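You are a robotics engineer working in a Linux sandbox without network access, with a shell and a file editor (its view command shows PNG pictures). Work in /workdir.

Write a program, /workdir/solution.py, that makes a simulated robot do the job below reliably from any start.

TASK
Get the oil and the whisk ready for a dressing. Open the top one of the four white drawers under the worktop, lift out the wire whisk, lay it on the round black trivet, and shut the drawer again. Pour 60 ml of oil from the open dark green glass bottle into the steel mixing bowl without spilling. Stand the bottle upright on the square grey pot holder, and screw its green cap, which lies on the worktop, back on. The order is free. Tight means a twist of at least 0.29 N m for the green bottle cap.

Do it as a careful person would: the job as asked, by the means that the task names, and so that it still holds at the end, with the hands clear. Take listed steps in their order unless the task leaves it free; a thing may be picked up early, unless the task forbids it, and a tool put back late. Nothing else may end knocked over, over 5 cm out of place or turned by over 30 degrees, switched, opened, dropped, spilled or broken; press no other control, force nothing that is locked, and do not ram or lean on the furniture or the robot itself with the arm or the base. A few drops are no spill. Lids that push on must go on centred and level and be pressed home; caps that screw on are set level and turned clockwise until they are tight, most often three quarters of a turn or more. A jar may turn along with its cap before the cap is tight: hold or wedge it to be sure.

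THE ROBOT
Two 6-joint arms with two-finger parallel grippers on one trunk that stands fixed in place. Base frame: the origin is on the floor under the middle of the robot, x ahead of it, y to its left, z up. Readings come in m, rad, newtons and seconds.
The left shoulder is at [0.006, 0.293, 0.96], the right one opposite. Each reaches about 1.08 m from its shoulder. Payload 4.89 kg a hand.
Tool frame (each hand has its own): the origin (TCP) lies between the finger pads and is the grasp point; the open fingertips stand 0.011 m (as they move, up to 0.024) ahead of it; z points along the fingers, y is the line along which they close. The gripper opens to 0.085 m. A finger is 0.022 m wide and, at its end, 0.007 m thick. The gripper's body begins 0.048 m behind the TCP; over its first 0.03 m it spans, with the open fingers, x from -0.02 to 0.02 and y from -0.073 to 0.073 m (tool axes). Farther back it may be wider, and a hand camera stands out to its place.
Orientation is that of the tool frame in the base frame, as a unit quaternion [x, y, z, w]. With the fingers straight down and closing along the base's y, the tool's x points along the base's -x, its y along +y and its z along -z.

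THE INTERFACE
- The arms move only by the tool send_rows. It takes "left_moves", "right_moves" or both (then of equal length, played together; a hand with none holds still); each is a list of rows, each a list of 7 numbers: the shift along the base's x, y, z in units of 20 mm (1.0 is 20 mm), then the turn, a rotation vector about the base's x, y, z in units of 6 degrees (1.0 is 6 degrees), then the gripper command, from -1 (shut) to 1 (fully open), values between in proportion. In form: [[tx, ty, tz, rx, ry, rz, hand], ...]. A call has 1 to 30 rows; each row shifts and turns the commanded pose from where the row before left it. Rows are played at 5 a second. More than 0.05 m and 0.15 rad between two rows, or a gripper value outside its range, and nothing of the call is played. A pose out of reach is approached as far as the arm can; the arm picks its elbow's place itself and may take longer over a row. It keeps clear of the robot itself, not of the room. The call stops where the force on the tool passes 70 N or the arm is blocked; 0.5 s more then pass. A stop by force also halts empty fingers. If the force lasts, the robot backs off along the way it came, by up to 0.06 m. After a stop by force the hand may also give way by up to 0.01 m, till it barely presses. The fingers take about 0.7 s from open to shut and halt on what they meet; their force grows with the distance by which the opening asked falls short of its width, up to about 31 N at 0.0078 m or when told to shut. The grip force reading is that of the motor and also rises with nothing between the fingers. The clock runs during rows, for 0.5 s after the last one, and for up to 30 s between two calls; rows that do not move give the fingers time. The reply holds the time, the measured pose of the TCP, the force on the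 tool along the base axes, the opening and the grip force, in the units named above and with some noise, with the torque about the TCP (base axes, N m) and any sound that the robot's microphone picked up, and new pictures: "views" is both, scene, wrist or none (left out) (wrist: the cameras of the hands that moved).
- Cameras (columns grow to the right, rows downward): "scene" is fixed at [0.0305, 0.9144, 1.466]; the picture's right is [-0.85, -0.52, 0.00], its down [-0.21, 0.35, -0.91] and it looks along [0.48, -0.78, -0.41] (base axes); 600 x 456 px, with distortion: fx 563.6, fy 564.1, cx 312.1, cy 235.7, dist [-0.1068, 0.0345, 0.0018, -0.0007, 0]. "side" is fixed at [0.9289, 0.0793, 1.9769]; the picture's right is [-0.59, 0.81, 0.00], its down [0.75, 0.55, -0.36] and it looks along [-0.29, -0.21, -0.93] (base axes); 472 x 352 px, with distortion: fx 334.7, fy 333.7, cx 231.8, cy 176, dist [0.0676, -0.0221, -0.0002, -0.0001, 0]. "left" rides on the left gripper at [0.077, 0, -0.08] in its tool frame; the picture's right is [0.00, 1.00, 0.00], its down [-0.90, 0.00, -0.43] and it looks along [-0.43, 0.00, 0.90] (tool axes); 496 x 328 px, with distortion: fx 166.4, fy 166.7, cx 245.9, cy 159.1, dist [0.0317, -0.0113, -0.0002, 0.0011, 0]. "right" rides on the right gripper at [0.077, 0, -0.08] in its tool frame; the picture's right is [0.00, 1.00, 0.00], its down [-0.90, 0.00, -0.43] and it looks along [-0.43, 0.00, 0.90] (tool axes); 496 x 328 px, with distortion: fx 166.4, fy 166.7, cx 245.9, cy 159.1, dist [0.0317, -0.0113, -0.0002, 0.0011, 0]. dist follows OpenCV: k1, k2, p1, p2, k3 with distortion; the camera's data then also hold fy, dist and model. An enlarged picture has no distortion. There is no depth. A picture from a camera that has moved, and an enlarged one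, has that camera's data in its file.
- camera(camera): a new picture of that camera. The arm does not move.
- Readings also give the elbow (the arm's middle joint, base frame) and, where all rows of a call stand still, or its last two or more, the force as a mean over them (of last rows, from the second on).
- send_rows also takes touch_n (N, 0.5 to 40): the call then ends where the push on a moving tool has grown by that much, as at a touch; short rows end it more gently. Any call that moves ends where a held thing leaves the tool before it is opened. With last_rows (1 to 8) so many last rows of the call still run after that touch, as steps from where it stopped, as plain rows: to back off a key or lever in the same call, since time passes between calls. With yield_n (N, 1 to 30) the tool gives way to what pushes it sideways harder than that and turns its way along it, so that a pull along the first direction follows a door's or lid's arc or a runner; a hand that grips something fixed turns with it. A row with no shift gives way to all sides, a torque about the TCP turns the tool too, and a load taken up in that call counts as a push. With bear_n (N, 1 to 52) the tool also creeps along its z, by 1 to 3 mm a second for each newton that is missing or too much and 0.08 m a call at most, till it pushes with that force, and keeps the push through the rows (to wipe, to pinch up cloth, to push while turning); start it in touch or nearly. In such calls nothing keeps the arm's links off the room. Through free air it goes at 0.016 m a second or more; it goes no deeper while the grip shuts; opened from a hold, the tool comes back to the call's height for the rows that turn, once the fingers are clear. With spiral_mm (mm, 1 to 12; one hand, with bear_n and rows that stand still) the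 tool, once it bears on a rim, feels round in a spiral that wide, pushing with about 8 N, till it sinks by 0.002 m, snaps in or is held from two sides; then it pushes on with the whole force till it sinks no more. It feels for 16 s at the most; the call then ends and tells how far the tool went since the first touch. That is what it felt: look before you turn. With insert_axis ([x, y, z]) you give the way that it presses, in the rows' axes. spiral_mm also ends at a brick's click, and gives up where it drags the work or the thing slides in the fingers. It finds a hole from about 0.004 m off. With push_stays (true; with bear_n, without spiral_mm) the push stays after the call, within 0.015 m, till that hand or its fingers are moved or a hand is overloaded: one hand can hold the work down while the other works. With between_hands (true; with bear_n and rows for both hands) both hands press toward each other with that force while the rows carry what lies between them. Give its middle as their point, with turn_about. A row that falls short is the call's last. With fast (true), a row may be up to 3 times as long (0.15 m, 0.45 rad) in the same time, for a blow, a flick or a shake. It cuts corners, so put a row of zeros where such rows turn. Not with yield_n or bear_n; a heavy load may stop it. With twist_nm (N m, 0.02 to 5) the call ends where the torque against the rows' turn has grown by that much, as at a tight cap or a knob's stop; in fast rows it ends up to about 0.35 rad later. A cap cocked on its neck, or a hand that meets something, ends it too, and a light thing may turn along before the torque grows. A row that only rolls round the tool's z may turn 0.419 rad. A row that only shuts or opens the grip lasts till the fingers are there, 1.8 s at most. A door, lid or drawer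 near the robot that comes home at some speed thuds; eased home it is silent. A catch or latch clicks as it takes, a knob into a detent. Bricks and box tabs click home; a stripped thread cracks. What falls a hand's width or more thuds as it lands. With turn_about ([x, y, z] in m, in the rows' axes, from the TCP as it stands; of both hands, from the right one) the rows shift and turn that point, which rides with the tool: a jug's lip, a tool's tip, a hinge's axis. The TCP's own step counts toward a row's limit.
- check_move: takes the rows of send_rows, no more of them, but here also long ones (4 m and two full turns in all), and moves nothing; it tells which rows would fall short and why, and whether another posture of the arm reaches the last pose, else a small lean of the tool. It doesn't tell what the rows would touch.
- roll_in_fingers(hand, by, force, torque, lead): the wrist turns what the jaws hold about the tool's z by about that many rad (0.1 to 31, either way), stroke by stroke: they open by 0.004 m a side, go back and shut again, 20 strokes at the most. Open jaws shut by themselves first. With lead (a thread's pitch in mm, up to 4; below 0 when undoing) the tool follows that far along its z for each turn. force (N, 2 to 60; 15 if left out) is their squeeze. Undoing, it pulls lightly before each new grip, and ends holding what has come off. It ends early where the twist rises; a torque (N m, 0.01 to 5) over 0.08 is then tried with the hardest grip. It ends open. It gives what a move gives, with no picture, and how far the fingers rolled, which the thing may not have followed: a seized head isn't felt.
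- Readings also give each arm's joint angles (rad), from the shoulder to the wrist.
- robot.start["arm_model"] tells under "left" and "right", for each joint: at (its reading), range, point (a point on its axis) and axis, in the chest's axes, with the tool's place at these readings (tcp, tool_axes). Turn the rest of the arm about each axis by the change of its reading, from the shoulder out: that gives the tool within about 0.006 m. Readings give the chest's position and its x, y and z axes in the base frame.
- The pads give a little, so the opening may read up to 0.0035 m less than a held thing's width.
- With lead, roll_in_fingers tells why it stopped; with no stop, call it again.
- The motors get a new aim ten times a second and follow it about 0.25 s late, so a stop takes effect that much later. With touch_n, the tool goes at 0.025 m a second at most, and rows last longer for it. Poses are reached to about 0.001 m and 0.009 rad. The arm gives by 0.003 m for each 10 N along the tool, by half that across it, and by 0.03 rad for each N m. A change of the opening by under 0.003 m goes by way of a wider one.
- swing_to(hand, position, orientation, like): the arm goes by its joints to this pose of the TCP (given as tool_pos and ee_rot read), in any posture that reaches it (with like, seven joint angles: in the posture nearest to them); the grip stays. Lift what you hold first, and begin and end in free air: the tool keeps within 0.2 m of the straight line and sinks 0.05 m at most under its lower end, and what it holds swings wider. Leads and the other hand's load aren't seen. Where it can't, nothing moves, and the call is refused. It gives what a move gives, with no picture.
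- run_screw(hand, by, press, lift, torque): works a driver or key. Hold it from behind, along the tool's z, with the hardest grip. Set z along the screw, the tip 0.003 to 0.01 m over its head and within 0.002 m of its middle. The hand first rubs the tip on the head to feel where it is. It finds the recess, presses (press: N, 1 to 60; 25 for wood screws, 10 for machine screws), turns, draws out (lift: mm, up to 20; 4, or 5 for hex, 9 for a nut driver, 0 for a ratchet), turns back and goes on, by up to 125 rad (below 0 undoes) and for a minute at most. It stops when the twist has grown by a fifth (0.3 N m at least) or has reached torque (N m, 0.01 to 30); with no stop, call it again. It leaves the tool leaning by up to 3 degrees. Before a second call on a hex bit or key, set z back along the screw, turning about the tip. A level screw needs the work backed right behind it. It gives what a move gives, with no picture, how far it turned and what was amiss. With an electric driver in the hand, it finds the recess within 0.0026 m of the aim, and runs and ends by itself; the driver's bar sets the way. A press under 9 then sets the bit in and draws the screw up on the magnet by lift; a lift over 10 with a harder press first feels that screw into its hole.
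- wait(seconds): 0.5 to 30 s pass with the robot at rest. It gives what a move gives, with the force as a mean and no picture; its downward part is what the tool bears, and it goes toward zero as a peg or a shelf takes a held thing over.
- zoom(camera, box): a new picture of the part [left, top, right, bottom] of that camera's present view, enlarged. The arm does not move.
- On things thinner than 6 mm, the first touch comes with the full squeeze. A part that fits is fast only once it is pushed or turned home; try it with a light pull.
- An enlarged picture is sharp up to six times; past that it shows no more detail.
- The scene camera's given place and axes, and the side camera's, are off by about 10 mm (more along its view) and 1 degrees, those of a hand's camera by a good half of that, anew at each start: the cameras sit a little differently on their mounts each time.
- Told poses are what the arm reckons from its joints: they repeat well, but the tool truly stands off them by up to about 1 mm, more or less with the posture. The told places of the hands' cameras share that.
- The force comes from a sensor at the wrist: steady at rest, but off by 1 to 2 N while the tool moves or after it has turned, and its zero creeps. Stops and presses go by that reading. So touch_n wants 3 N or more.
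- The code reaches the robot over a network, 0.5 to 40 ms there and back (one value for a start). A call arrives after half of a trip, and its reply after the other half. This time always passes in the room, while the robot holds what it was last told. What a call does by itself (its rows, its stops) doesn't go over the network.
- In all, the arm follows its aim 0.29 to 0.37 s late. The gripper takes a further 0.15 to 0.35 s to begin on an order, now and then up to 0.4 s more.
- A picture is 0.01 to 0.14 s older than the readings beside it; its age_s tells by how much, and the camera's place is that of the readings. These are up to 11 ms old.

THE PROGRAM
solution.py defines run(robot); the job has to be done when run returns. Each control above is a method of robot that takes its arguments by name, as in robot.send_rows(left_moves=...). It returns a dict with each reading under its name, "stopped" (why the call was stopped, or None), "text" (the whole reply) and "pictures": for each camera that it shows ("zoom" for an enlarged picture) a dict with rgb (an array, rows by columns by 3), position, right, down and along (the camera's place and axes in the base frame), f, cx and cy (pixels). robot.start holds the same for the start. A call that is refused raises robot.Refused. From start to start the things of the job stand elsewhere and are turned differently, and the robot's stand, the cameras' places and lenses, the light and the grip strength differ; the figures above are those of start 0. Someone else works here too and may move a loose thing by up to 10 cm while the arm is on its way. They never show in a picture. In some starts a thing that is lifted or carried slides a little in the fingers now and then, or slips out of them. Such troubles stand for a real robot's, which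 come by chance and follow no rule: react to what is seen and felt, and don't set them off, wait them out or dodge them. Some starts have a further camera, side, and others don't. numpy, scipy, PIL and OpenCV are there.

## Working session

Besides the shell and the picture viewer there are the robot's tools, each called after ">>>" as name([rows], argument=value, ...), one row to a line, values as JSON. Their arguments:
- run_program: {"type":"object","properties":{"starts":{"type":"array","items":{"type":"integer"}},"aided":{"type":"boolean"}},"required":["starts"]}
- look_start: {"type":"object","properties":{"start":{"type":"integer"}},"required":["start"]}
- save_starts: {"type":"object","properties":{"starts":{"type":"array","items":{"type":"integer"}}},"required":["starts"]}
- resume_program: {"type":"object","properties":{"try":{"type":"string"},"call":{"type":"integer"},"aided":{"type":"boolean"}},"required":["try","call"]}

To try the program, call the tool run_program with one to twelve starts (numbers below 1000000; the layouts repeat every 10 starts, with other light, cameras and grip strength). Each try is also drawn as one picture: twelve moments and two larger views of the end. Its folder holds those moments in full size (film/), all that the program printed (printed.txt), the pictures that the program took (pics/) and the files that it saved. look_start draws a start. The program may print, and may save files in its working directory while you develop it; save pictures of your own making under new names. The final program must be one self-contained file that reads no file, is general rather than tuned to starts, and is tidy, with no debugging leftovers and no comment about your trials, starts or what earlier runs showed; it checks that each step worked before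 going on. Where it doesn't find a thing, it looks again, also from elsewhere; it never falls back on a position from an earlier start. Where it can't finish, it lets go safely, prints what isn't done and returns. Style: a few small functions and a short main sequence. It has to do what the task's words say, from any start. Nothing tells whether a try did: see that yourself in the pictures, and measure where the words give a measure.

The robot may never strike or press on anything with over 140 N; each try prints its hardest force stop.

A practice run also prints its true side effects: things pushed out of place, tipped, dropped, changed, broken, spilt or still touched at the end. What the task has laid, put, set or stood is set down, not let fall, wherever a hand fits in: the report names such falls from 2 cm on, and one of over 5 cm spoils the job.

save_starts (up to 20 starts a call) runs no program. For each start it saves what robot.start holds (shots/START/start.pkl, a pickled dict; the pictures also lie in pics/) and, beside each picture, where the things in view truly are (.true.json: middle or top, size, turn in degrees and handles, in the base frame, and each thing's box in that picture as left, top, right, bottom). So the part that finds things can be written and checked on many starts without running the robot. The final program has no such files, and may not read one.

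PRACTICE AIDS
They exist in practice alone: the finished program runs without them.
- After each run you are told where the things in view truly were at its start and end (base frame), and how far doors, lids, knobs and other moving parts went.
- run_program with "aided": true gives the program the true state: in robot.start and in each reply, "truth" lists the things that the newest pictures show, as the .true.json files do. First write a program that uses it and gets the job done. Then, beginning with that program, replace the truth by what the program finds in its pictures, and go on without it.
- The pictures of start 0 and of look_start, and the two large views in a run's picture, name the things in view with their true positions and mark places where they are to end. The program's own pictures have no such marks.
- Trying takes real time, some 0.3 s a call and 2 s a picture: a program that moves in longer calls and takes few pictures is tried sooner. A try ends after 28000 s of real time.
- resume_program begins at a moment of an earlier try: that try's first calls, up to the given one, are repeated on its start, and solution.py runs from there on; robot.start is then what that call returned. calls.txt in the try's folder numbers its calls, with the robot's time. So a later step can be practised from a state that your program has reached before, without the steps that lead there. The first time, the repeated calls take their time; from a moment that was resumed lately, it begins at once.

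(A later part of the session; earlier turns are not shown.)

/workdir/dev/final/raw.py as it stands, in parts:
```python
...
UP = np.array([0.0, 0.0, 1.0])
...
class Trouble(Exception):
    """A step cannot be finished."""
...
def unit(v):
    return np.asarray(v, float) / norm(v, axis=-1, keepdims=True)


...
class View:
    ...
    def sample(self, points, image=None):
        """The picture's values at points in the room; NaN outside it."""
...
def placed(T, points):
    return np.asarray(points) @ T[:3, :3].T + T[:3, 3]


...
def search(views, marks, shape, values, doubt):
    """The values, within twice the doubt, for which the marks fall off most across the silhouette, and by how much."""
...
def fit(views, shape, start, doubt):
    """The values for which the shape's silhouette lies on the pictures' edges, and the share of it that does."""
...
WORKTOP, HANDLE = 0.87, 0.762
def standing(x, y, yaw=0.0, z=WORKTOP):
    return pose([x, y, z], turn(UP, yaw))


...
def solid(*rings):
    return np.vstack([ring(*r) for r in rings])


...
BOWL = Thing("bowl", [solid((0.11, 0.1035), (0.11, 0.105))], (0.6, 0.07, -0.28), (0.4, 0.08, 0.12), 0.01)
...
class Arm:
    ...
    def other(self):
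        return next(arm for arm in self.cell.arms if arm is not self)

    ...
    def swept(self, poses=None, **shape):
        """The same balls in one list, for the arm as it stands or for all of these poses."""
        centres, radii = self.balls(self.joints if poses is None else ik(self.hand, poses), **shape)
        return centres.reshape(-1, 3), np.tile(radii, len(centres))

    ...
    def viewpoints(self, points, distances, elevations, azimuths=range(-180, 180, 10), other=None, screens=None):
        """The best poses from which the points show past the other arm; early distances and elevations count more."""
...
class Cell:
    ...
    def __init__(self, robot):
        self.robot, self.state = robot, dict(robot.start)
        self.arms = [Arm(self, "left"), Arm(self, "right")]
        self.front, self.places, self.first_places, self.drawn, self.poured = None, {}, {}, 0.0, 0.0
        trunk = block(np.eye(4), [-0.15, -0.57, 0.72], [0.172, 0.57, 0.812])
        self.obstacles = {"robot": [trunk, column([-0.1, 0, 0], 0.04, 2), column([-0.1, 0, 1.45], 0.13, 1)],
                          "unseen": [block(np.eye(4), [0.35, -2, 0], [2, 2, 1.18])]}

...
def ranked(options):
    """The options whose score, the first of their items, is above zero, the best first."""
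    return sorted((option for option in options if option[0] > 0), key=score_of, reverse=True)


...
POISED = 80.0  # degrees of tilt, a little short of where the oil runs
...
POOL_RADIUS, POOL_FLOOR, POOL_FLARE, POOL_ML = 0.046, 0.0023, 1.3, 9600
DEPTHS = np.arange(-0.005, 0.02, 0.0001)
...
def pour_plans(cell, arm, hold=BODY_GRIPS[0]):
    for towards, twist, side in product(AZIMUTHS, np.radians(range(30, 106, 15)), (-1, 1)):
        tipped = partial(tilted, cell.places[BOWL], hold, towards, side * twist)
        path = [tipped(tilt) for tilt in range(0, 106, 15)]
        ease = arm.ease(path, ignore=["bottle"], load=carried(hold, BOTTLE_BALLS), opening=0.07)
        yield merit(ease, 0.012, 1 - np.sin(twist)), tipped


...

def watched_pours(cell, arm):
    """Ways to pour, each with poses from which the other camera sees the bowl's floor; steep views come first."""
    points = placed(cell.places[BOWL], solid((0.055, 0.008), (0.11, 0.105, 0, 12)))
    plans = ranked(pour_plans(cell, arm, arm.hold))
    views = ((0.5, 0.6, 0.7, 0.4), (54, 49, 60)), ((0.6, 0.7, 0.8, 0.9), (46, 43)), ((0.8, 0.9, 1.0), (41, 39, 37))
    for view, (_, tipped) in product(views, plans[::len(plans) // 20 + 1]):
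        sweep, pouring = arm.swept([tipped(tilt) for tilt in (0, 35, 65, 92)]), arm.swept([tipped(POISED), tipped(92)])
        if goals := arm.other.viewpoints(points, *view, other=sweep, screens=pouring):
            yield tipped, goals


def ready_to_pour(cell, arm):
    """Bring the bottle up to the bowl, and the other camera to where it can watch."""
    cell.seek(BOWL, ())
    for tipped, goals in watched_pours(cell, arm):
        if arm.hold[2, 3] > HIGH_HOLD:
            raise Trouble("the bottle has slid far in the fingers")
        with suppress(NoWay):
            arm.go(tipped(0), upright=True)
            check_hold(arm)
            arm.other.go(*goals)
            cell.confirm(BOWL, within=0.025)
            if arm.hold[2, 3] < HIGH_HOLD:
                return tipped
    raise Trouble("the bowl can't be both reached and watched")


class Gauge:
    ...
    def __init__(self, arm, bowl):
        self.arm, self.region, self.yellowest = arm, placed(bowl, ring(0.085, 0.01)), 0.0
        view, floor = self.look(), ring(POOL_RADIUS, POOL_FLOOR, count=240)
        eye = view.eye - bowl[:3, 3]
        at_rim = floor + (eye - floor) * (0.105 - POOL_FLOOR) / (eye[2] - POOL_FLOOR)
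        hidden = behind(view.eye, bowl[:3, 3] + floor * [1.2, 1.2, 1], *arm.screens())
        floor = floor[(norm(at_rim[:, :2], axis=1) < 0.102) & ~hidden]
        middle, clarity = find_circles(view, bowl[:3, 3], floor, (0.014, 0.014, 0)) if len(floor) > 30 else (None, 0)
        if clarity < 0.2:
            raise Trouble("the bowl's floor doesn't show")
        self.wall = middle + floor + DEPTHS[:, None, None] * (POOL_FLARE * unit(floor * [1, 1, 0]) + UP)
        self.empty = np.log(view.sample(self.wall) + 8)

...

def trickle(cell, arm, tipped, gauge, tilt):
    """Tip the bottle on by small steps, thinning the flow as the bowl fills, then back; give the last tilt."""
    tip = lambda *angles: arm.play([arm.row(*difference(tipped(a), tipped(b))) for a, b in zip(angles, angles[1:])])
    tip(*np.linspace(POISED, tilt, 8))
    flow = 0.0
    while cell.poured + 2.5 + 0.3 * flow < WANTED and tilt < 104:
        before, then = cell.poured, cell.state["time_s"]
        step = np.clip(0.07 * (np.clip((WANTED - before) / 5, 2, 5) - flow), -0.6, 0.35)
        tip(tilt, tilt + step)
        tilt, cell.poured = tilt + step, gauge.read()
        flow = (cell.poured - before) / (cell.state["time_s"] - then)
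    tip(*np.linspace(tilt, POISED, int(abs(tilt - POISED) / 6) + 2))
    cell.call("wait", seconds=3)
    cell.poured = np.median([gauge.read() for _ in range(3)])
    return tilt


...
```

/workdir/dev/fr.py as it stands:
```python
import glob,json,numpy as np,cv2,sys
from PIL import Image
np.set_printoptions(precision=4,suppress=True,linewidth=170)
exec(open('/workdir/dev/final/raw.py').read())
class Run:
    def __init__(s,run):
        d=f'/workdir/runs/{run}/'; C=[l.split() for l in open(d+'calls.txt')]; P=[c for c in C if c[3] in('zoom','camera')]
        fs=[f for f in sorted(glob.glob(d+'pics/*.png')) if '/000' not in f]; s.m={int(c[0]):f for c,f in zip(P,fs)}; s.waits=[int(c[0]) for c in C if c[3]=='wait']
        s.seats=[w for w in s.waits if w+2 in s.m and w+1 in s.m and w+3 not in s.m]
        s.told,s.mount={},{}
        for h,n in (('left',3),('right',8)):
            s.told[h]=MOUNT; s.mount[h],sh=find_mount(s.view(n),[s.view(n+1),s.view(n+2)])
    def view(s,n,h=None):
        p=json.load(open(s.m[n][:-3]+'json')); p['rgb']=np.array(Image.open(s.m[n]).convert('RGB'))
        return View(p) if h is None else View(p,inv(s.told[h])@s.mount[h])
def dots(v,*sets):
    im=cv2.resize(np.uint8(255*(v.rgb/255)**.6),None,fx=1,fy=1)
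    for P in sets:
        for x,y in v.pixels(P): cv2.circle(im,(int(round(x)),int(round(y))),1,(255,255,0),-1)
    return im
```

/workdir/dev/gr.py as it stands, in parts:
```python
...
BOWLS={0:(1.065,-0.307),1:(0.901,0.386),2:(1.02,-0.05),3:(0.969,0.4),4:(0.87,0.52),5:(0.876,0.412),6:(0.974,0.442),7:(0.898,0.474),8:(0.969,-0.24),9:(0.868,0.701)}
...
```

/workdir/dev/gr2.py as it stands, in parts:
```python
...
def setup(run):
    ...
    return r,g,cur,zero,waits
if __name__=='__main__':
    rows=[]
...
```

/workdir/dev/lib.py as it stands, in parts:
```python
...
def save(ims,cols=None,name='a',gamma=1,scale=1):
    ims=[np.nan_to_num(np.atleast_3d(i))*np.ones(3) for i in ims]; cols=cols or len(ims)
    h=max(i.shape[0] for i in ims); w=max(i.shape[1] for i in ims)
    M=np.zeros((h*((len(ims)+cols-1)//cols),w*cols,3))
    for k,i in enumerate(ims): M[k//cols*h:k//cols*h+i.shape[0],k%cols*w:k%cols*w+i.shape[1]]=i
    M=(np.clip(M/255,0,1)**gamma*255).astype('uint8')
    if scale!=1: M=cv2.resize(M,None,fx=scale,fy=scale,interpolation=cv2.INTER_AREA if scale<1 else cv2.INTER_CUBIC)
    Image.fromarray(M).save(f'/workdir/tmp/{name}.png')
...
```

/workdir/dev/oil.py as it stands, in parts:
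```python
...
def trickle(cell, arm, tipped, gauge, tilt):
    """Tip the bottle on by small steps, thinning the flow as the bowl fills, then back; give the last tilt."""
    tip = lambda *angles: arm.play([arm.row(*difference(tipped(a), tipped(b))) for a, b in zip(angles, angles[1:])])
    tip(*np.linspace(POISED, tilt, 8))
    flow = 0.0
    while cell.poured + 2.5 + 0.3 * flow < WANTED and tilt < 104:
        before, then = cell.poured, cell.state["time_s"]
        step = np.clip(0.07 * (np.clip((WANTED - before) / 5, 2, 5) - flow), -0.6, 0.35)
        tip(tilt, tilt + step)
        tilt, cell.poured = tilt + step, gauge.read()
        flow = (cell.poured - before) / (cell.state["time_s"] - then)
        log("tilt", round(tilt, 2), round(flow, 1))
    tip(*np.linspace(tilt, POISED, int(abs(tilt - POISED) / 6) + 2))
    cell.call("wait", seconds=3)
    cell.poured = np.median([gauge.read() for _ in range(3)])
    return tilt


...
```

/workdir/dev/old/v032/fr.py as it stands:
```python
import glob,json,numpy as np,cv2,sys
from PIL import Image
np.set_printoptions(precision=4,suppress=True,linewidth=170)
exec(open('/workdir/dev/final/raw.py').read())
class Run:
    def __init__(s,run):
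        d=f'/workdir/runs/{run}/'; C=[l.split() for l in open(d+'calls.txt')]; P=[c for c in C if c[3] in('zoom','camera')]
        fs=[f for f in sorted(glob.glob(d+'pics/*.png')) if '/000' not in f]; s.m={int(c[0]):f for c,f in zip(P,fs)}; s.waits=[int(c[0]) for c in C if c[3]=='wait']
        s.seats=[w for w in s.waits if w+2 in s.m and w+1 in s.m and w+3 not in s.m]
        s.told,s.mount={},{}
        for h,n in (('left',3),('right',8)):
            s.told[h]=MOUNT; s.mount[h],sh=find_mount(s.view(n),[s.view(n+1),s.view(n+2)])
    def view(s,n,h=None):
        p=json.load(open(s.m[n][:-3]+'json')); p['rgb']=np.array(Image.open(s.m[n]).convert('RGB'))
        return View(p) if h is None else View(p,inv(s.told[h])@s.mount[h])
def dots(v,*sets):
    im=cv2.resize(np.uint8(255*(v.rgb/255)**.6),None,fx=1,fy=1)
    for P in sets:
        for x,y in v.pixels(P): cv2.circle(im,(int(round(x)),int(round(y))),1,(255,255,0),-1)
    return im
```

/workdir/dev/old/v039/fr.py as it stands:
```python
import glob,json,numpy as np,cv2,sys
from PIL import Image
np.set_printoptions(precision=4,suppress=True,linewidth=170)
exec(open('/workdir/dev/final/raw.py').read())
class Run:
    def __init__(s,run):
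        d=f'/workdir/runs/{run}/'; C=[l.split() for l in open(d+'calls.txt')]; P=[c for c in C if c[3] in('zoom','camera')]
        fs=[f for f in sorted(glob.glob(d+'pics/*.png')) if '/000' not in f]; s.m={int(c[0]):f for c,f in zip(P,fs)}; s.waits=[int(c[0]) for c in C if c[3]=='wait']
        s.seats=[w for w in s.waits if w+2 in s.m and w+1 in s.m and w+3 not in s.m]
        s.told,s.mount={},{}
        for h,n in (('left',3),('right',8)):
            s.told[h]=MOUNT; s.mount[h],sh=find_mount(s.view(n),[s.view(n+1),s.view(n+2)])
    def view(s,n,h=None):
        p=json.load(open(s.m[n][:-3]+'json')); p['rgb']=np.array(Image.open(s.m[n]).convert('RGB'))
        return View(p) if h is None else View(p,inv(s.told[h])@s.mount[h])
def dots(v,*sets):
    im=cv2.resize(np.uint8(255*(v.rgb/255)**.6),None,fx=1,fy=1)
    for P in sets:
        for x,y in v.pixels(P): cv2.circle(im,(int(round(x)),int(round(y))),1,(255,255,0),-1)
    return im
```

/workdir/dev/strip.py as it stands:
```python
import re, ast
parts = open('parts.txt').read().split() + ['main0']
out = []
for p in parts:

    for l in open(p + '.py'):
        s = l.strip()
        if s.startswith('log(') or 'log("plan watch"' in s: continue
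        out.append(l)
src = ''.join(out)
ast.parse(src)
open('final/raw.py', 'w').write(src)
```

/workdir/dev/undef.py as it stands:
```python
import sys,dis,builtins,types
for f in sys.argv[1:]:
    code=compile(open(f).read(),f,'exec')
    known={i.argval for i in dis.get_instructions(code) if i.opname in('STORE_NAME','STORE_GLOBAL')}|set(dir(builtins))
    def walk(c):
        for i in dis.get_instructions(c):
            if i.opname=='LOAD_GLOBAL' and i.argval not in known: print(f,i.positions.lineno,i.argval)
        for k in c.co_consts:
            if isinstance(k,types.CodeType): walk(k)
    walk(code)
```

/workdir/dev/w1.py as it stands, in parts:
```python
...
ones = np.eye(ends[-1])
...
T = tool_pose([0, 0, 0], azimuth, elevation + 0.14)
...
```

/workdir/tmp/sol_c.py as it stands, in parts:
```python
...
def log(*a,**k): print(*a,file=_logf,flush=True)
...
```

```bash
cd /workdir/dev; python3 - <<'E'
s=open('oil.py').read()
a=s.index('def watched_pours'); b=s.index('def ready_to_pour')
s=s[:a]+'''def watched_pours(cell, arm):
    """Ways to pour, each with poses from which the other camera sees the bowl's floor; steep views come first."""
    points = placed(cell.places[BOWL], solid((0.055, 0.008), (0.11, 0.105, 0, 12)))
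    plans = ranked(pour_plans(cell, arm, arm.hold))
    views = ((0.5, 0.6, 0.7, 0.4), (54, 49, 60)), ((0.6, 0.7, 0.8, 0.9), (46, 43)), ((0.8, 0.9, 1.0), (41, 39, 37))
    shunned, cell.poor_sight = cell.poor_sight, []
    for view, (_, tipped) in product(views, plans[::len(plans) // 20 + 1]):
        sweep, pouring = arm.swept([tipped(tilt) for tilt in (0, 35, 65, 92)]), arm.swept([tipped(POISED), tipped(92)])
        screens = np.vstack([pouring[0], *shunned]), np.append(pouring[1], [0.07] * len(shunned))
        if goals := arm.other.viewpoints(points, *view, other=sweep, screens=screens):
            yield tipped, goals


'''+s[b:]
a=s.index('        if clarity < 0.2:\n            raise Trouble("the bowl\'s floor'); b=s.index('def trickle')
s=s[:a]+'''        if clarity > 0.2:
            self.wall = middle + floor + DEPTHS[:, None, None] * (POOL_FLARE * unit(floor * [1, 1, 0]) + UP)
            self.empty = view.sample(self.wall)
            self.matt = self.empty[:30, :, 2].mean(0) < 235
        if clarity <= 0.2 or self.matt.sum() < 30:
            arm.cell.poor_sight = [bowl[:3, 3] + 0.3 * unit(eye)]
            raise Trouble("the bowl's floor glares or doesn't show")

    def look(self):
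        return self.arm.look(self.region, blanked=False)

    def read(self):
        """Millilitres. While oil runs in, the pool is yellower and its clear edge doesn't show."""
        change = np.nan_to_num(np.log((self.look().sample(self.wall) + 8) / (self.empty + 8)))
        change -= change[-30:].mean(0)
        yellow = np.median(change[:30, self.matt], 1).mean(0) @ [0, 1, -1]
        self.yellowest = max(self.yellowest, yellow)
        log("oil", self.arm.cell.state["time_s"], round(yellow, 2))
        if self.yellowest < 0.07:
            return 0.0
        if yellow > 0.7 * self.yellowest:
            return POOL_ML * (DEPTHS[norm(np.median(change, 1), axis=1) > 0.16].max(initial=0) + 0.0016)
        return POOL_ML * DEPTHS[np.median(norm(change, axis=2), 1) > 0.16].max(initial=0)


'''+s[b:]
s=s.replace('log("tilt", round(tilt, 2), round(flow, 1))','log("tilt", round(tilt, 2), round(cell.poured, 1), round(flow, 1))')
open('oil.py','w').write(s)
s=open('cell.py').read()
s=s.replace('''None, {}, {}, 0.0, 0.0
''','''None, {}, {}, 0.0, 0.0
        self.poor_sight = []  # A point on a line of sight into the bowl that the next try is to shun.
''')
open('cell.py','w').write(s)
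E
grep -n "def sample" -A12 view.py; grep -n "def find_circles" -A22 final/raw.py; python3 strip.py; awk 'length>120' final/raw.py; python3 undef.py final/raw.py; cat > gr7.py <<'E'
from gr2 import *
for d in sorted(glob.glob(sys.argv[1])):
    run=d.split('/')[-1]
    r,g,cur,zero,waits=setup(run); o=[]
    for k in [k for k in r.m if zero<k<waits[0]+4]:
        cur[0]=k; o.append(g.read())
    print(run[-3:],g.matt.sum(),len(g.matt),round(g.yellowest,2),np.round(o[-6:]),len(waits),end=' | ')
E
python3 gr7.py '/workdir/runs/03[29]_*'
```

```text
49:    def sample(self, points, image=None):
50-        """The picture's values at points in the room; NaN outside it."""
51-        at = self.pixels(points)
52-        image = self.rgb if image is None else image
53-        planes = [ndimage.map_coordinates(plane, [at[..., 1], at[..., 0]], order=1, cval=np.nan)
54-                  for plane in np.moveaxis(np.atleast_3d(image), 2, 0)]
55-        return np.stack(planes, -1) if image.ndim == 3 else planes[0]
56-
57-
58-def grid(origin, first, second, step):
59-    """Points on a plane: each of the two directions comes as (vector, from, to)."""
60-    a, b = (np.outer(np.arange(low, high + 1e-9, step), vector) for vector, low, high in (first, second))
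61-    return np.asarray(origin) + a[:, None] + b[None]
403:def find_circles(view, near, circles, reach):
404-    """The centre, within reach of the given one, that lays level circles on the picture's edges, and how well."""
405-    image = blur(np.sqrt(view.rgb), 1)
406-    across = norm(near - view.eye) / view.focal[0] * 1.5 * unit(circles * [1, 1, 0])
407-    for reach, step in ((reach, 0.0005), (np.minimum(reach, 0.0012), 0.00015)):
408-        centres = near + np.array(list(product(*(np.arange(-r, r + 1e-9, step) for r in reach))))
409-        inner, outer = (view.sample(centres[:, None] + circles + side * across, image) for side in (-1, 1))
410-        scores = np.nan_to_num(np.tanh(norm(outer - inner, axis=2))).mean(1)
411-        near = centres[scores.argmax()]
412-    return near, scores.max()
413-
414-
415-# ---- The camera's mount ----------------------------------------------------------------------------------------------
416-
417-# Edges of one open finger that the hand's camera sees, each by its two ends in the tool's frame.
418-GRIPPER_EDGES = np.reshape([[10.1, 43.53, 8.23, 10.32, 48.54, 8.03], [-5, 43, 10.83, 5, 43, 10.83],
419-                            [-11.29, 42.98, -24, -11.43, 43.05, 3], [6.99, 56.28, -12.02, 6.94, 56.35, -22.02],
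420-                            [7.13, 61.5, -31.9, 7.11, 65.52, -33.33], [11.95, 73.93, -45.15, 11.82, 72.4, -58.38],
421-                            [10.08, 10.31, -49.1, 10.06, 14.81, -49.1]], (-1, 2, 3)) / 1000
422-
423-
424-def find_mount(whole, halves):
425-    """Where the camera truly sits on the hand, from the outline of the open gripper, and how well that fits."""
170 106 106 0.42 [53. 59. 61. 63. 63. 63.] 1 | 171 144 144 0.51 [64. 64. 69. 71. 71. 71.] 1 | 172 155 155 0.33 [56. 56. 57. 64. 65. 65.] 3 | 173 152 152 0.47 [55. 55. 57. 59. 59. 59.] 1 | 174 147 147 0.52 [55. 56. 58. 64. 64. 64.] 1 | 175 210 210 0.55 [55. 55. 57. 58. 58. 58.] 1 | 176 128 128 0.47 [53. 54. 55. 57. 57. 57.] 1 | 177 149 149 0.47 [56. 55. 59. 63. 63. 63.] 1 | 178 152 152 0.6 [52. 54. 55. 57. 54. 57.] 1 | 179 102 102 0.43 [51. 54. 57. 61. 61. 61.] 1 | 180 103 103 0.39 [53. 56. 60. 60. 60. 60.] 1 | 181 145 145 0.48 [55. 55. 57. 57. 57. 57.] 1 | 182 81 153 0.38 [51. 54. 59. 58. 57. 57.] 4 | 183 150 150 0.51 [57. 57. 59. 65. 65. 65.] 1 | 184 150 150 0.54 [58. 59. 58. 60. 59. 60.] 1 | 185 210 210 0.55 [54. 56. 58. 61. 61. 61.] 1 | 186 130 130 0.46 [49. 52. 57. 58. 57. 57.] 1 | 187 150 150 0.45 [56. 56. 59. 64. 64. 64.] 1 | 188 217 217 0.55 [48. 52. 56. 58. 58. 58.] 1 | 189 94 94 0.4 [56. 48. 56. 59. 59. 60.] 1 | 
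```

```bash
cd /workdir/dev; cat ../runs/032_start171/printed.txt; echo; ./mk; cat mocks; grep -n "Gauge" -B2 -A12 mock*.py | head -60; timeout 560 ./mocks 0 9 2>&1 | tail -15; cp final/raw.py ../solution.py
```

```text
Done. The bowl shows about 59 ml of oil.

#!/bin/bash
cd /workdir/dev; export OMP_NUM_THREADS=1; seq $1 $2 | xargs -P2 -I{} sh -c 'python3 mock2.py {} 2>&1 | grep -v "^ *[~^]*$" | uniq | tail -8 | cut -c1-200 | tr "\n" "|" | sed "s/$/\n/"'
mock2.py-52-S['whisk_on_trivet']=lambda *a:True
mock2.py-53-S['see_cap_and_mouth']=lambda cell,arm:((arm.pose@np.linalg.inv(arm.hold))[:3,3],0,cell.places[S['BOTTLE']][:3,3]+[0,0,.292])
mock2.py:54:class Gauge:
mock2.py-55-    def __init__(s,*a): s.v=-70
mock2.py-56-    def read(s): s.v+=4; return min(max(s.v,0),60)
mock2.py:57:S['Gauge']=Gauge
mock2.py-58-S['find_whisk']=lambda *a:None
mock2.py-59-def calibrate(arm): arm.go(S['mirrored'](arm.hand, S['tool_pose']([0.42, -0.3, 1.38], .3,.87)))
mock2.py-60-S['calibrate']=calibrate; S['find_counter']=lambda c:F
mock2.py-61-seize=S['Arm'].seize
mock2.py-62-def sz(self,name,way_in,widths,*a):
mock2.py-63-    g=self.grip
mock2.py-64-    def grip(o): R.s[self.hand+'_width']=np.mean(widths); return g(o)
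mock2.py-65-    self.grip=grip
mock2.py-66-    try: seize(self,name,way_in,widths,*a)
mock2.py-67-    finally: del self.grip
mock2.py-68-S['Arm'].seize=sz
mock2.py-69-init=S['Cell'].__init__
rows 21 x 0.07 0.15 clear 0.029 tilt 0 dq 0.11 cpu 0.1|Done. The bowl shows about 60 ml of oil.|1 sim 256 cpu 10|
rows 22 x 0.07 0.11 clear 0.018 tilt 0 dq 0.1 cpu 0.6|Done. The bowl shows about 60 ml of oil.|0 sim 248 cpu 11|
rows 20 x 0.08 0.15 clear 0.029 tilt 0 dq 0.1 cpu 0.1|Done. The bowl shows about 60 ml of oil.|3 sim 258 cpu 11|
rows 32 x 0.08 0.13 clear 0.029 tilt 0 dq 0.1 cpu 0.3|Done. The bowl shows about 60 ml of oil.|2 sim 292 cpu 19|
rows 18 x 0.08 0.16 clear 0.029 tilt 0 dq 0.1 cpu 0.0|Done. The bowl shows about 60 ml of oil.|4 sim 259 cpu 12|
rows 20 x 0.08 0.15 clear 0.029 tilt 0 dq 0.1 cpu 0.1|Done. The bowl shows about 60 ml of oil.|5 sim 254 cpu 12|
rows 23 x 0.07 0.16 clear 0.029 tilt 0 dq 0.12 cpu 0.4|Done. The bowl shows about 60 ml of oil.|6 sim 263 cpu 14|
rows 21 x 0.07 0.15 clear 0.029 tilt 0 dq 0.08 cpu 0.1|Done. The bowl shows about 60 ml of oil.|7 sim 252 cpu 12|
rows 21 x 0.04 0.13 clear 0.021 tilt 0 dq 0.12 cpu 1.2|Done. The bowl shows about 60 ml of oil.|8 sim 244 cpu 13|
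rows 19 x 0.08 0.14 clear 0.029 tilt 0 dq 0.07 cpu 0.1|Done. The bowl shows about 60 ml of oil.|9 sim 259 cpu 13|
```

```bash
cd /workdir/dev; cat > gr8.py <<'E'
from gr2 import *
r,g,cur,zero,waits=setup(sys.argv[1]); ims=[]
for k in (zero,waits[0]+1):
    v=r.view(k); im=dots(v,g.wall[50,::6],g.wall[112,::6]); ims.append(im)
Image.fromarray(np.hstack(ims)).save('/tmp/g8.png')
v=r.view(zero); fl=g.wall[50]; 
A=np.c_[2*fl[:,:2],np.ones(len(fl))]; c=np.linalg.lstsq(A,(fl[:,:2]**2).sum(1),rcond=None)[0][:2]; print(c-BOWLS[int(sys.argv[1][-1])])
E
python3 gr8.py 032_start171
```

```text
[ 0.0075 -0.0018]
```

View /tmp/g8.png

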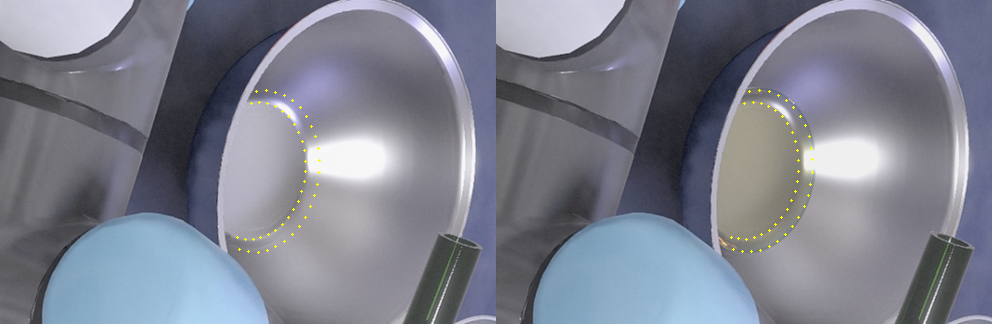

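```bash
cd /workdir/dev; cat > gr9.py <<'E'
from gr2 import *
import re
from scipy.optimize import least_squares
def pool(run,last=True):
    r,g,cur,zero,waits=setup(run)
    w=[x for x in waits if x<waits[0]+60][-1]
    v0=r.view(zero); vs=[r.view(w+k) for k in (1,2,3)]
    fl=g.wall[50]; A=np.c_[2*fl[:,:2],np.ones(len(fl))]; c=np.linalg.lstsq(A,(fl[:,:2]**2).sum(1),rcond=None)[0][:2]
    ch=np.mean([np.nan_to_num(np.log((v.sample(g.wall)+8)/(g.empty+8))) for v in vs],0); ch-=ch[-30:].mean(0)
    n=ndimage.uniform_filter1d(norm(ch,axis=2),3,axis=1)
    k0=np.where(np.median(n,1)>0.16)[0].max(); P=[]
    for j in range(n.shape[1]):
        seg=n[k0-25:k0+30,j]; top=np.percentile(seg[:30],80)
        if top<0.14 or seg[-6:].max()>0.1: continue
        k=np.where(seg>0.13)[0].max(); top=seg[max(k-8,0):k+1].max(); k=np.where(seg>top/2)[0].max()
        P.append(g.wall[k0-25+k,j])
    P=np.array(P); e=v0.eye
    def res(x):
        z=WORKTOP+POOL_FLOOR+x[2]; Q=e+(P-e)*((z-e[2])/(P[:,2]-e[2]))[:,None]
        return norm(Q[:,:2]-c-x[:2],axis=1)-(POOL_RADIUS+POOL_FLARE*x[2])
    f=least_squares(res,[0,0,.006],loss='soft_l1',f_scale=.0003); sd=np.sqrt(np.linalg.inv(f.jac.T@f.jac)[2,2])*np.std(f.fun)*2
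    away=unit((np.r_[c,0]-e)[:2])
    pr=re.findall(r'about (\d+) ml',open(f'/workdir/runs/{run}/printed.txt').read())
    return len(P),9600*f.x[2],9600*sd,9600*DEPTHS[k0],int(pr[-1]) if pr else -1,1000*f.x[:2]@away,1000*np.std(f.fun),norm(e-fl.mean(0)),np.degrees(np.arcsin(unit(e-fl.mean(0))[2]))
if __name__=='__main__':
    R=[]
    runs=[d.split('/')[-1] for p in sys.argv[1:] for d in glob.glob('/workdir/runs/'+p)]
    for run in sorted(runs,key=lambda r:(r[-1],r[-3:])):
        try: o=pool(run)
        except Exception as e: print(run,repr(e)); continue
        R.append(o); print(run[-3:],'n %3d free %.1f +-%.1f replay %.0f printed %d shift %.1f rms %.2f d %.2f el %.0f'%o)
    R=np.array(R); print(R.mean(0),R.std(0))
E
python3 gr9.py '03[29]_*' '02[567]_*'
```

```text
130 n  79 free 52.6 +-0.8 replay 60 printed 60 shift 1.8 rms 0.14 d 0.64 el 44
140 n  66 free 58.2 +-0.9 replay 60 printed 58 shift 0.2 rms 0.12 d 0.65 el 43
150 n  67 free 60.9 +-1.3 replay 60 printed 59 shift -0.5 rms 0.16 d 0.65 el 43
160 n  53 free 59.7 +-1.9 replay 60 printed 58 shift -1.2 rms 0.12 d 0.64 el 43
170 n  57 free 71.0 +-2.0 replay 63 printed 58 shift -2.8 rms 0.15 d 0.65 el 43
180 n  90 free 59.1 +-0.7 replay 60 printed 60 shift 0.1 rms 0.13 d 0.66 el 42
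131 n 134 free 58.4 +-0.7 replay 64 printed 58 shift 1.8 rms 0.32 d 0.74 el 50
141 n 134 free 55.4 +-2.0 replay 64 printed 59 shift 2.8 rms 0.80 d 0.73 el 50
161 n 131 free 58.6 +-0.8 replay 61 printed 60 shift 0.9 rms 0.31 d 0.74 el 49
171 n 130 free 68.9 +-1.1 replay 72 printed 59 shift 0.5 rms 0.37 d 0.74 el 49
181 n 133 free 52.8 +-1.7 replay 57 printed 57 shift 1.0 rms 0.71 d 0.74 el 49
132 n 118 free 60.1 +-1.7 replay 60 printed 58 shift 0.2 rms 0.68 d 0.54 el 49
142 n 125 free 57.8 +-0.6 replay 67 printed 60 shift 3.5 rms 0.27 d 0.54 el 49
152 n 114 free 54.0 +-1.9 replay 54 printed 58 shift 1.4 rms 0.50 d 0.54 el 50
162 n 128 free 61.0 +-1.2 replay 57 printed 61 shift -2.3 rms 0.49 d 0.54 el 49
172 n  97 free 63.9 +-2.0 replay 68 printed 63 shift 1.6 rms 0.67 d 0.53 el 50
182 n 100 free 57.6 +-2.8 replay 58 printed 0 shift 0.4 rms 0.75 d 0.54 el 49
133 n 142 free 52.2 +-0.4 replay 57 printed 59 shift 1.3 rms 0.24 d 0.53 el 50
143 n 143 free 55.4 +-0.5 replay 58 printed 59 shift 0.4 rms 0.26 d 0.53 el 50
163 n 142 free 61.0 +-0.3 replay 56 printed 56 shift -1.9 rms 0.16 d 0.54 el 50
173 n  84 free 64.9 +-2.4 replay 60 printed 60 shift -1.1 rms 0.46 d 0.64 el 50
183 n  93 free 68.1 +-4.2 replay 65 printed 64 shift -0.3 rms 0.63 d 0.64 el 50
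134 n 131 free 67.1 +-0.5 replay 60 printed 59 shift -2.0 rms 0.20 d 0.64 el 49
144 n 136 free 60.9 +-0.8 replay 57 printed 57 shift -1.6 rms 0.33 d 0.63 el 50
164 n 134 free 64.2 +-0.4 replay 60 printed 60 shift -1.2 rms 0.20 d 0.64 el 49
174 n  83 free 65.3 +-1.2 replay 65 printed 63 shift -1.1 rms 0.17 d 0.65 el 48
184 n 133 free 66.1 +-0.2 replay 60 printed 58 shift -2.0 rms 0.12 d 0.65 el 49
135 n 143 free 61.7 +-0.6 replay 61 printed 58 shift -0.6 rms 0.31 d 0.54 el 50
145 n 191 free 63.6 +-0.7 replay 64 printed 60 shift 0.1 rms 0.49 d 0.53 el 56
165 n 196 free 62.8 +-0.7 replay 64 printed 58 shift 0.0 rms 0.51 d 0.53 el 56
175 n 190 free 55.9 +-0.8 replay 58 printed 58 shift 0.2 rms 0.56 d 0.53 el 56
185 n 188 free 59.4 +-1.2 replay 62 printed 60 shift 0.2 rms 0.64 d 0.53 el 56
136 n 101 free 46.7 +-0.3 replay 56 printed 60 shift 3.4 rms 0.13 d 0.63 el 48
146 n 132 free 65.1 +-0.7 replay 60 printed 60 shift -2.1 rms 0.31 d 0.75 el 49
166 n  86 free 71.2 +-0.4 replay 62 printed 61 shift -2.6 rms 0.12 d 0.65 el 46
176 n  95 free 51.3 +-0.4 replay 57 printed 59 shift 2.3 rms 0.16 d 0.63 el 47
186 n 111 free 60.7 +-0.4 replay 57 printed 58 shift -1.1 rms 0.14 d 0.64 el 46
137 n  84 free 67.5 +-2.3 replay 63 printed 63 shift -1.4 rms 0.34 d 0.64 el 49
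147 n  88 free 60.1 +-4.7 replay 57 printed 58 shift -1.5 rms 0.68 d 0.64 el 50
167 n  95 free 62.0 +-6.3 replay 62 printed 60 shift -0.2 rms 0.96 d 0.54 el 49
177 n  77 free 72.7 +-1.6 replay 63 printed 61 shift -2.3 rms 0.19 d 0.64 el 49
187 n  86 free 67.1 +-3.8 replay 64 printed 63 shift -0.3 rms 0.67 d 0.55 el 48
138 n  98 free 74.6 +-5.2 replay 67 printed 57 shift -2.3 rms 0.81 d 0.54 el 49
148 n  93 free 68.0 +-5.2 replay 60 printed 57 shift -1.5 rms 0.83 d 0.53 el 51
168 n 139 free 50.0 +-1.0 replay 57 printed 58 shift 2.3 rms 0.35 d 0.54 el 50
178 n 100 free 60.7 +-3.6 replay 57 printed 58 shift 1.0 rms 0.84 d 0.54 el 49
188 n 176 free 55.8 +-1.0 replay 58 printed 60 shift -0.1 rms 0.52 d 0.53 el 56
139 n  85 free 65.5 +-2.0 replay 62 printed 60 shift -0.2 rms 0.40 d 0.94 el 43
149 n  84 free 65.9 +-1.7 replay 62 printed 62 shift -0.7 rms 0.32 d 0.84 el 44
169 n  87 free 63.7 +-1.7 replay 61 printed 60 shift -0.2 rms 0.36 d 0.95 el 43
179 n  80 free 65.7 +-1.2 replay 62 printed 60 shift -0.6 rms 0.25 d 0.85 el 43
189 n  76 free 55.8 +-0.7 replay 59 printed 59 shift 1.0 rms 0.11 d 0.84 el 42
[112.6538  61.3234   1.5998  60.7569  58.25    -0.1351   0.3931   0.6331  48.4475] [34.7723  5.9765  1.3954  3.7053  8.3387  1.5342  0.2388  0.1074  3.5887]
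```

```bash
cd /workdir/dev; head -14 ../runs/032_start171/calls.txt; ls ../runs/032_start171/pics | head -20; cat ../runs/032_start171/pics/$(ls ../runs/032_start171/pics | grep json | tail -40 | head -1); grep -n "^class View" -A48 final/raw.py
```

```text
1 2.1 s send_rows
2 3.1 s wait
3 3.1 s camera
4 3.2 s zoom
5 3.2 s zoom
6 5.7 s send_rows
7 6.7 s wait
8 6.7 s camera
9 6.7 s zoom
10 6.8 s zoom
11 7.0 s camera
12 7.3 s camera
13 7.6 s zoom
14 9.1 s send_rows
000_left.json
000_left.png
000_right.json
000_right.png
000_scene.json
000_scene.png
000_side.json
000_side.png
003_left.json
003_left.png
004_zoom.json
004_zoom.png
005_zoom.json
005_zoom.png
009_right.json
009_right.png
010_zoom.json
010_zoom.png
011_zoom.json
011_zoom.png
{"position": [0.4501, 0.308, 1.4324], "right": [0.7023, 0.3011, 0.6451], "down": [0.0955, -0.9379, 0.3337], "along": [0.7054, -0.1728, -0.6874], "f": 991.3, "cx": 277.1, "cy": 478.7, "age_s": 0.095}238:class View:
239-    """A hand camera's picture with its model; the offset leads from the camera's told pose to its true one."""
240-
241-    def __init__(self, picture, offset=np.eye(4)):
242-        self.rgb = np.array(picture["rgb"], np.float32)
243-        axes = Rotation.from_matrix(np.column_stack([picture[k] for k in ("right", "down", "along")])).as_matrix()
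244-        self.frame = pose(picture["position"], axes) @ offset
245-        self.focal = np.array([picture["f"], picture.get("fy", picture["f"])])
246-        self.middle = np.array([picture["cx"], picture["cy"]]) - 0.5
247-        self.dist = np.array(picture.get("dist", np.zeros(5)), float)
248-
249-    @property
250-    def eye(self):
251-        return self.frame[:3, 3]
252-
253-    @property
254-    def light(self):
255-        return np.log(self.rgb.mean(2) + 10)
256-
257-    def pixels(self, points):
258-        local = (np.asarray(points) - self.eye) @ self.frame[:3, :3]
259-        x, y = np.moveaxis(local[..., :2] / np.maximum(local[..., 2:], 1e-3), -1, 0)
260-        k1, k2, p1, p2, k3 = self.dist
261-        r2 = np.minimum(x * x + y * y, 3.5)
262-        gain = 1 + r2 * (k1 + r2 * (k2 + r2 * k3)) + np.clip(2 * (p1 * y + p2 * x), -0.1, 0.1)
263-        return np.stack([x * gain + p2 * r2, y * gain + p1 * r2], -1) * self.focal + self.middle
264-
265-    def shows(self, points):
266-        return np.isfinite(self.sample(points, self.rgb[..., 0]))
267-
268-    def blank(self, centres, radii, depth):
269-        """Take these balls, as far as they are nearer than the depth, out of the picture."""
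270-        rows, columns = np.mgrid[1.5:self.rgb.shape[0]:4, 1.5:self.rgb.shape[1]:4]
271-        hidden = behind(self.eye, self.eye + depth * self.rays(np.dstack([columns, rows])), centres, radii)
272-        self.rgb[cv2.resize(np.uint8(hidden.reshape(rows.shape)), self.rgb.shape[1::-1]) > 0] = np.nan
273-
274-    def rays(self, pixels):
275-        flat = ((np.asarray(pixels, float) - self.middle) / self.focal).reshape(-1, 1, 2)
276-        flat = cv2.undistortPoints(flat, np.eye(3), self.dist)[:, 0]
277-        return unit(np.column_stack([flat, np.ones(len(flat))])) @ self.frame[:3, :3].T
278-
279-    def sample(self, points, image=None):
280-        """The picture's values at points in the room; NaN outside it."""
281-        at = self.pixels(points)
282-        image = self.rgb if image is None else image
283-        planes = [ndimage.map_coordinates(plane, [at[..., 1], at[..., 0]], order=1, cval=np.nan)
284-                  for plane in np.moveaxis(np.atleast_3d(image), 2, 0)]
285-        return np.stack(planes, -1) if image.ndim == 3 else planes[0]
286-
```

```bash
cd /workdir/dev; grep -n "told_mount" final/raw.py; grep -n "^BOWL" -A3 final/raw.py; grep -n "^class Thing" -A62 final/raw.py
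```

```text
635:        self.told_mount = inv(self.pose) @ View(cell.robot.start["pictures"][hand]).frame
784:        return View(picture, inv(self.told_mount) @ self.mount)
575:BOWL = Thing("bowl", [solid((0.11, 0.1035), (0.11, 0.105))], (0.6, 0.07, -0.28), (0.4, 0.08, 0.12), 0.01)
576-PAD = ring(0.031, 0.01, (0.048, 0.0405, 0))
577-HOLDER = Thing("pot holder", [PAD], (0.8, 0.05, -0.23), (0.25, 0.06, 0.11), 0.018, 180)
578-TRIVET = Thing("trivet", [solid((0.0896, 0.012), (0.0896, 0.018))], (-0.3, 0.05, -0.13), (0.22, 0.04, 0.09), 0.012)
515:class Thing:
516-    """A kind of thing on the worktop.
517-
518-    It has convex parts, a tint with its spread, a margin off its edge beyond which that tint is sure, and a turn in
519-    degrees that leaves it looking the same.
520-    """
521-
522-    def __init__(self, name, parts, tint, spread, margin, symmetry=1):
523-        self.name, self.parts, self.tint, self.spread, self.margin = name, parts, tint, spread, margin
524-        self.corners, self.symmetry = np.vstack(parts), np.radians(symmetry)
525-
526-    def columns(self, place):
527-        return [column(place[:3, 3], norm(part[:, :2], axis=1).max(), part[:, 2].max()) for part in self.parts]
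528-
529-    def marks(self, view, F, feet):
530-        """How much each pixel has the thing's tint, with gaps a finger wide filled in."""
531-        marks = np.exp(-0.5 * np.sum(((tints(view, F) - self.tint) / self.spread) ** 2, 2))
532-        gap = disc(0.018 * view.focal[0] / norm(feet.mean((0, 1)) - view.eye))
533-        return cv2.morphologyEx(np.nan_to_num(marks), cv2.MORPH_CLOSE, gap) + 0 * marks
534-
535-    def likeness(self, views, marks, feet):
536-        """For a grid of places, by how much the marks would fall off across its silhouette."""
537-        falls = []
538-        for view, mark in zip(views, marks):
539-            weights, normals = outline(view, [feet.mean((0, 1)) + part for part in self.parts])
540-            some = np.linspace(0, len(weights) - 1, 60).astype(int)
541-            edge = feet[..., None, :] + weights[some] @ self.corners
542-            out = self.margin * normals[some] @ view.frame[:3, :2].T
543-            falls.append(view.sample(edge - out, mark) - view.sample(edge + out, mark))
544-        falls = np.concatenate(falls, 2)
545-        return np.nansum(falls, 2) / np.maximum(np.isfinite(falls).sum(2), 0.7 * falls.shape[2])
546-
547-    def guesses(self, views, F):
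548-        """The three likeliest places on the whole worktop."""
549-        feet = worktop_grid(F)
550-        scores = self.likeness(views, [self.marks(view, F, feet) for view in views], feet)
551-        peaks = (scores == ndimage.maximum_filter(scores, 17)) & (scores > max(0.1, 0.45 * scores.max()))
552-        return [pose(foot) for foot in feet[peaks][np.argsort(-scores[peaks])[:3]]]
553-
554-    def find(self, views, F, feet):
555-        """How well it shows near one of a grid of places, and its pose there."""
556-        marks = [self.marks(view, F, feet) for view in views]
557-        scores = self.likeness(views, marks, feet) * np.all(placed(inv(F), feet)[..., :2] > [0.02, -0.25], 2)
558-        x, y, z = feet.reshape(-1, 3)[scores.argmax()]
559-        shape = lambda values: [placed(standing(*values, z), part) for part in self.parts]
560-        yaws = np.arange(0, self.symmetry, 0.27)
561-        rough = [search(views, marks, shape, [x, y, yaw], [0.01, 0.01, 0.07]) for yaw in yaws]
562-        rough.sort(key=itemgetter(1), reverse=True)
563-        fits = [fit(views, shape, values, [0.004, 0.004, 0.1]) for values, _ in rough[:3]]
564-        values, share = max(fits, key=itemgetter(1))
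565-        return scores.max() * share, standing(*values, z)
566-
567-
568-BOTTLE_HEIGHT, HOLDER_HEIGHT, TRIVET_HEIGHT = 0.293, 0.0105, 0.018
569-BODY = solid((0.015, 0.002, 0.0192), (0.015, 0.2007, 0.0192), (0.0254, 0.2085, 0.0072), (0.0157, 0.229))
570-NECK = solid((0.0138, 0.229), (0.0135, 0.2918))
571-BOTTLE = Thing("bottle", [BODY, NECK], (-0.72, -0.04, -0.4), (0.35, 0.1, 0.17), 0.009, 90)
572-CAP = Thing("cap", [solid((0.0163, 0), (0.0163, 0.0217))], (0, -0.22, -0.4), (0.5, 0.12, 0.18), 0.007)
573-ON_SIDE = pose([-0.011, 0, 0.0165], turn([0, 1, 0], np.pi / 2))
574-LYING_CAP = Thing("cap", [placed(ON_SIDE, CAP.corners)], CAP.tint, CAP.spread, CAP.margin, 180)
575-BOWL = Thing("bowl", [solid((0.11, 0.1035), (0.11, 0.105))], (0.6, 0.07, -0.28), (0.4, 0.08, 0.12), 0.01)
576-PAD = ring(0.031, 0.01, (0.048, 0.0405, 0))
577-HOLDER = Thing("pot holder", [PAD], (0.8, 0.05, -0.23), (0.25, 0.06, 0.11), 0.018, 180)
```

```bash
cd /workdir/dev; cat > gs.py <<'E'
from gr import *
import pickle,re
def load(run):
    r=Run(run); d=f'/workdir/runs/{run}/'; C=[l.split() for l in open(d+'calls.txt')]
    waits=[int(c[0]) for c,p in zip(C[1:],C) if c[3]=='wait' and float(c[1])-float(p[1])>2.9 and int(c[0])>20]
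    n=waits[0]-2
    while n-1 not in r.m and n-2 in r.m: n-=2
    zero=n-3; w=[x for x in waits if x<waits[0]+60][-1]; true=np.array(BOWLS[int(run[-1])]); res=[]
    for h in('left','right'):
        v=r.view(zero-1,h); shape=lambda x:[placed(standing(*x),p) for p in BOWL.parts]
        x,cl=search([v],[v.light],shape,[*true,0],[.01,.01,.07]); x,sh=fit([v],shape,x,[.004,.004,.1]); res.append((norm(x[:2]-true),h,x[:2],sh))
    res.sort(key=lambda a:a[0]); e,h,xy,sh=res[0]
    pr=re.findall(r'about (\d+) ml',open(d+'printed.txt').read())
    print(run[-3:],h,'%.1f %.1f share %.2f'%(e*1000,res[1][0]*1000,sh),end=' | ')
    return dict(hand=h,xy=xy,err=e,zero=r.view(zero,h).__dict__,set=[r.view(w+k,h).__dict__ for k in(1,2,3)],run=[r.view(k,h).__dict__ for k in r.m if waits[0]-12<k<waits[0]],printed=int(pr[-1]))
if __name__=='__main__':
    D={}
    for d in [d for p in sys.argv[1:] for d in sorted(glob.glob('/workdir/runs/'+p))]:
        run=d.split('/')[-1]
        try: D[run]=load(run)
        except Exception as e: print(run,repr(e))
    pickle.dump(D,open('/tmp/gs.pkl','wb'))
E
time python3 gs.py '03[29]_*' '02[567]_*'
```

```text
170 left 2.9 7.5 share 0.72 | 171 right 1.6 27.1 share 0.74 | 172 right 0.3 8.9 share 0.79 | 173 right 0.9 5.6 share 0.86 | 174 right 2.1 23.9 share 0.80 | 175 right 0.3 7.2 share 0.99 | 176 right 1.0 13.5 share 0.84 | 177 right 0.6 6.1 share 0.83 | 178 left 0.5 3.2 share 0.76 | 179 right 0.8 4.7 share 1.00 | 180 left 2.0 10.2 share 0.73 | 181 right 2.7 5.6 share 0.77 | 182 left 1.2 7.4 share 0.76 | 183 right 1.6 8.7 share 0.89 | 184 right 0.6 12.4 share 1.00 | 185 right 0.3 11.1 share 0.96 | 186 right 0.4 3.8 share 0.80 | 187 right 2.7 10.3 share 0.81 | 188 left 1.0 10.6 share 0.78 | 189 right 2.4 8.7 share 1.00 | 130 left 1.2 13.4 share 0.71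 | 131 right 0.8 9.5 share 0.74 | 132 right 0.2 11.4 share 0.79 | 133 right 0.8 2.9 share 1.00 | 134 right 2.7 4.7 share 0.97 | 135 right 2.4 4.4 share 0.94 | 136 right 2.4 16.2 share 0.87 | 137 right 2.1 6.9 share 0.85 | 138 left 1.4 10.8 share 0.75 | 139 right 2.0 8.8 share 1.00 | 140 left 1.6 10.2 share 0.73 | 141 right 2.0 13.2 share 0.76 | 142 right 1.6 11.0 share 0.84 | 143 right 1.3 8.2 share 0.98 | 144 right 1.4 24.0 share 0.98 | 145 right 0.3 10.0 share 0.97 | 146 right 3.2 6.5 share 0.96 | 147 right 1.5 6.2 share 0.84 | 148 left 2.8 6.3 share 0.79 | 149 right 0.8 10.9 share 1.00 | 150 left 0.8 5.5 share 0.72 | 152 right 0.8 7.7 share 0.84 | 160 left 1.7 12.5 share 0.76 | 161 right 3.7 10.5 share 0.82 | 162 right 1.1 8.6 share 0.82 | 163 right 2.2 9.2 share 1.00 | 164 right 0.7 14.1 share 0.98 | 165 right 1.0 4.3 share 0.98 | 166 right 1.2 11.0 share 0.89 | 167 right 0.9 6.0 share 0.81 | 168 left 2.5 7.2 share 0.75 | 169 right 2.0 8.9 share 1.00 | 
real	0m32.311s
user	0m27.486s
sys	0m4.481s
```

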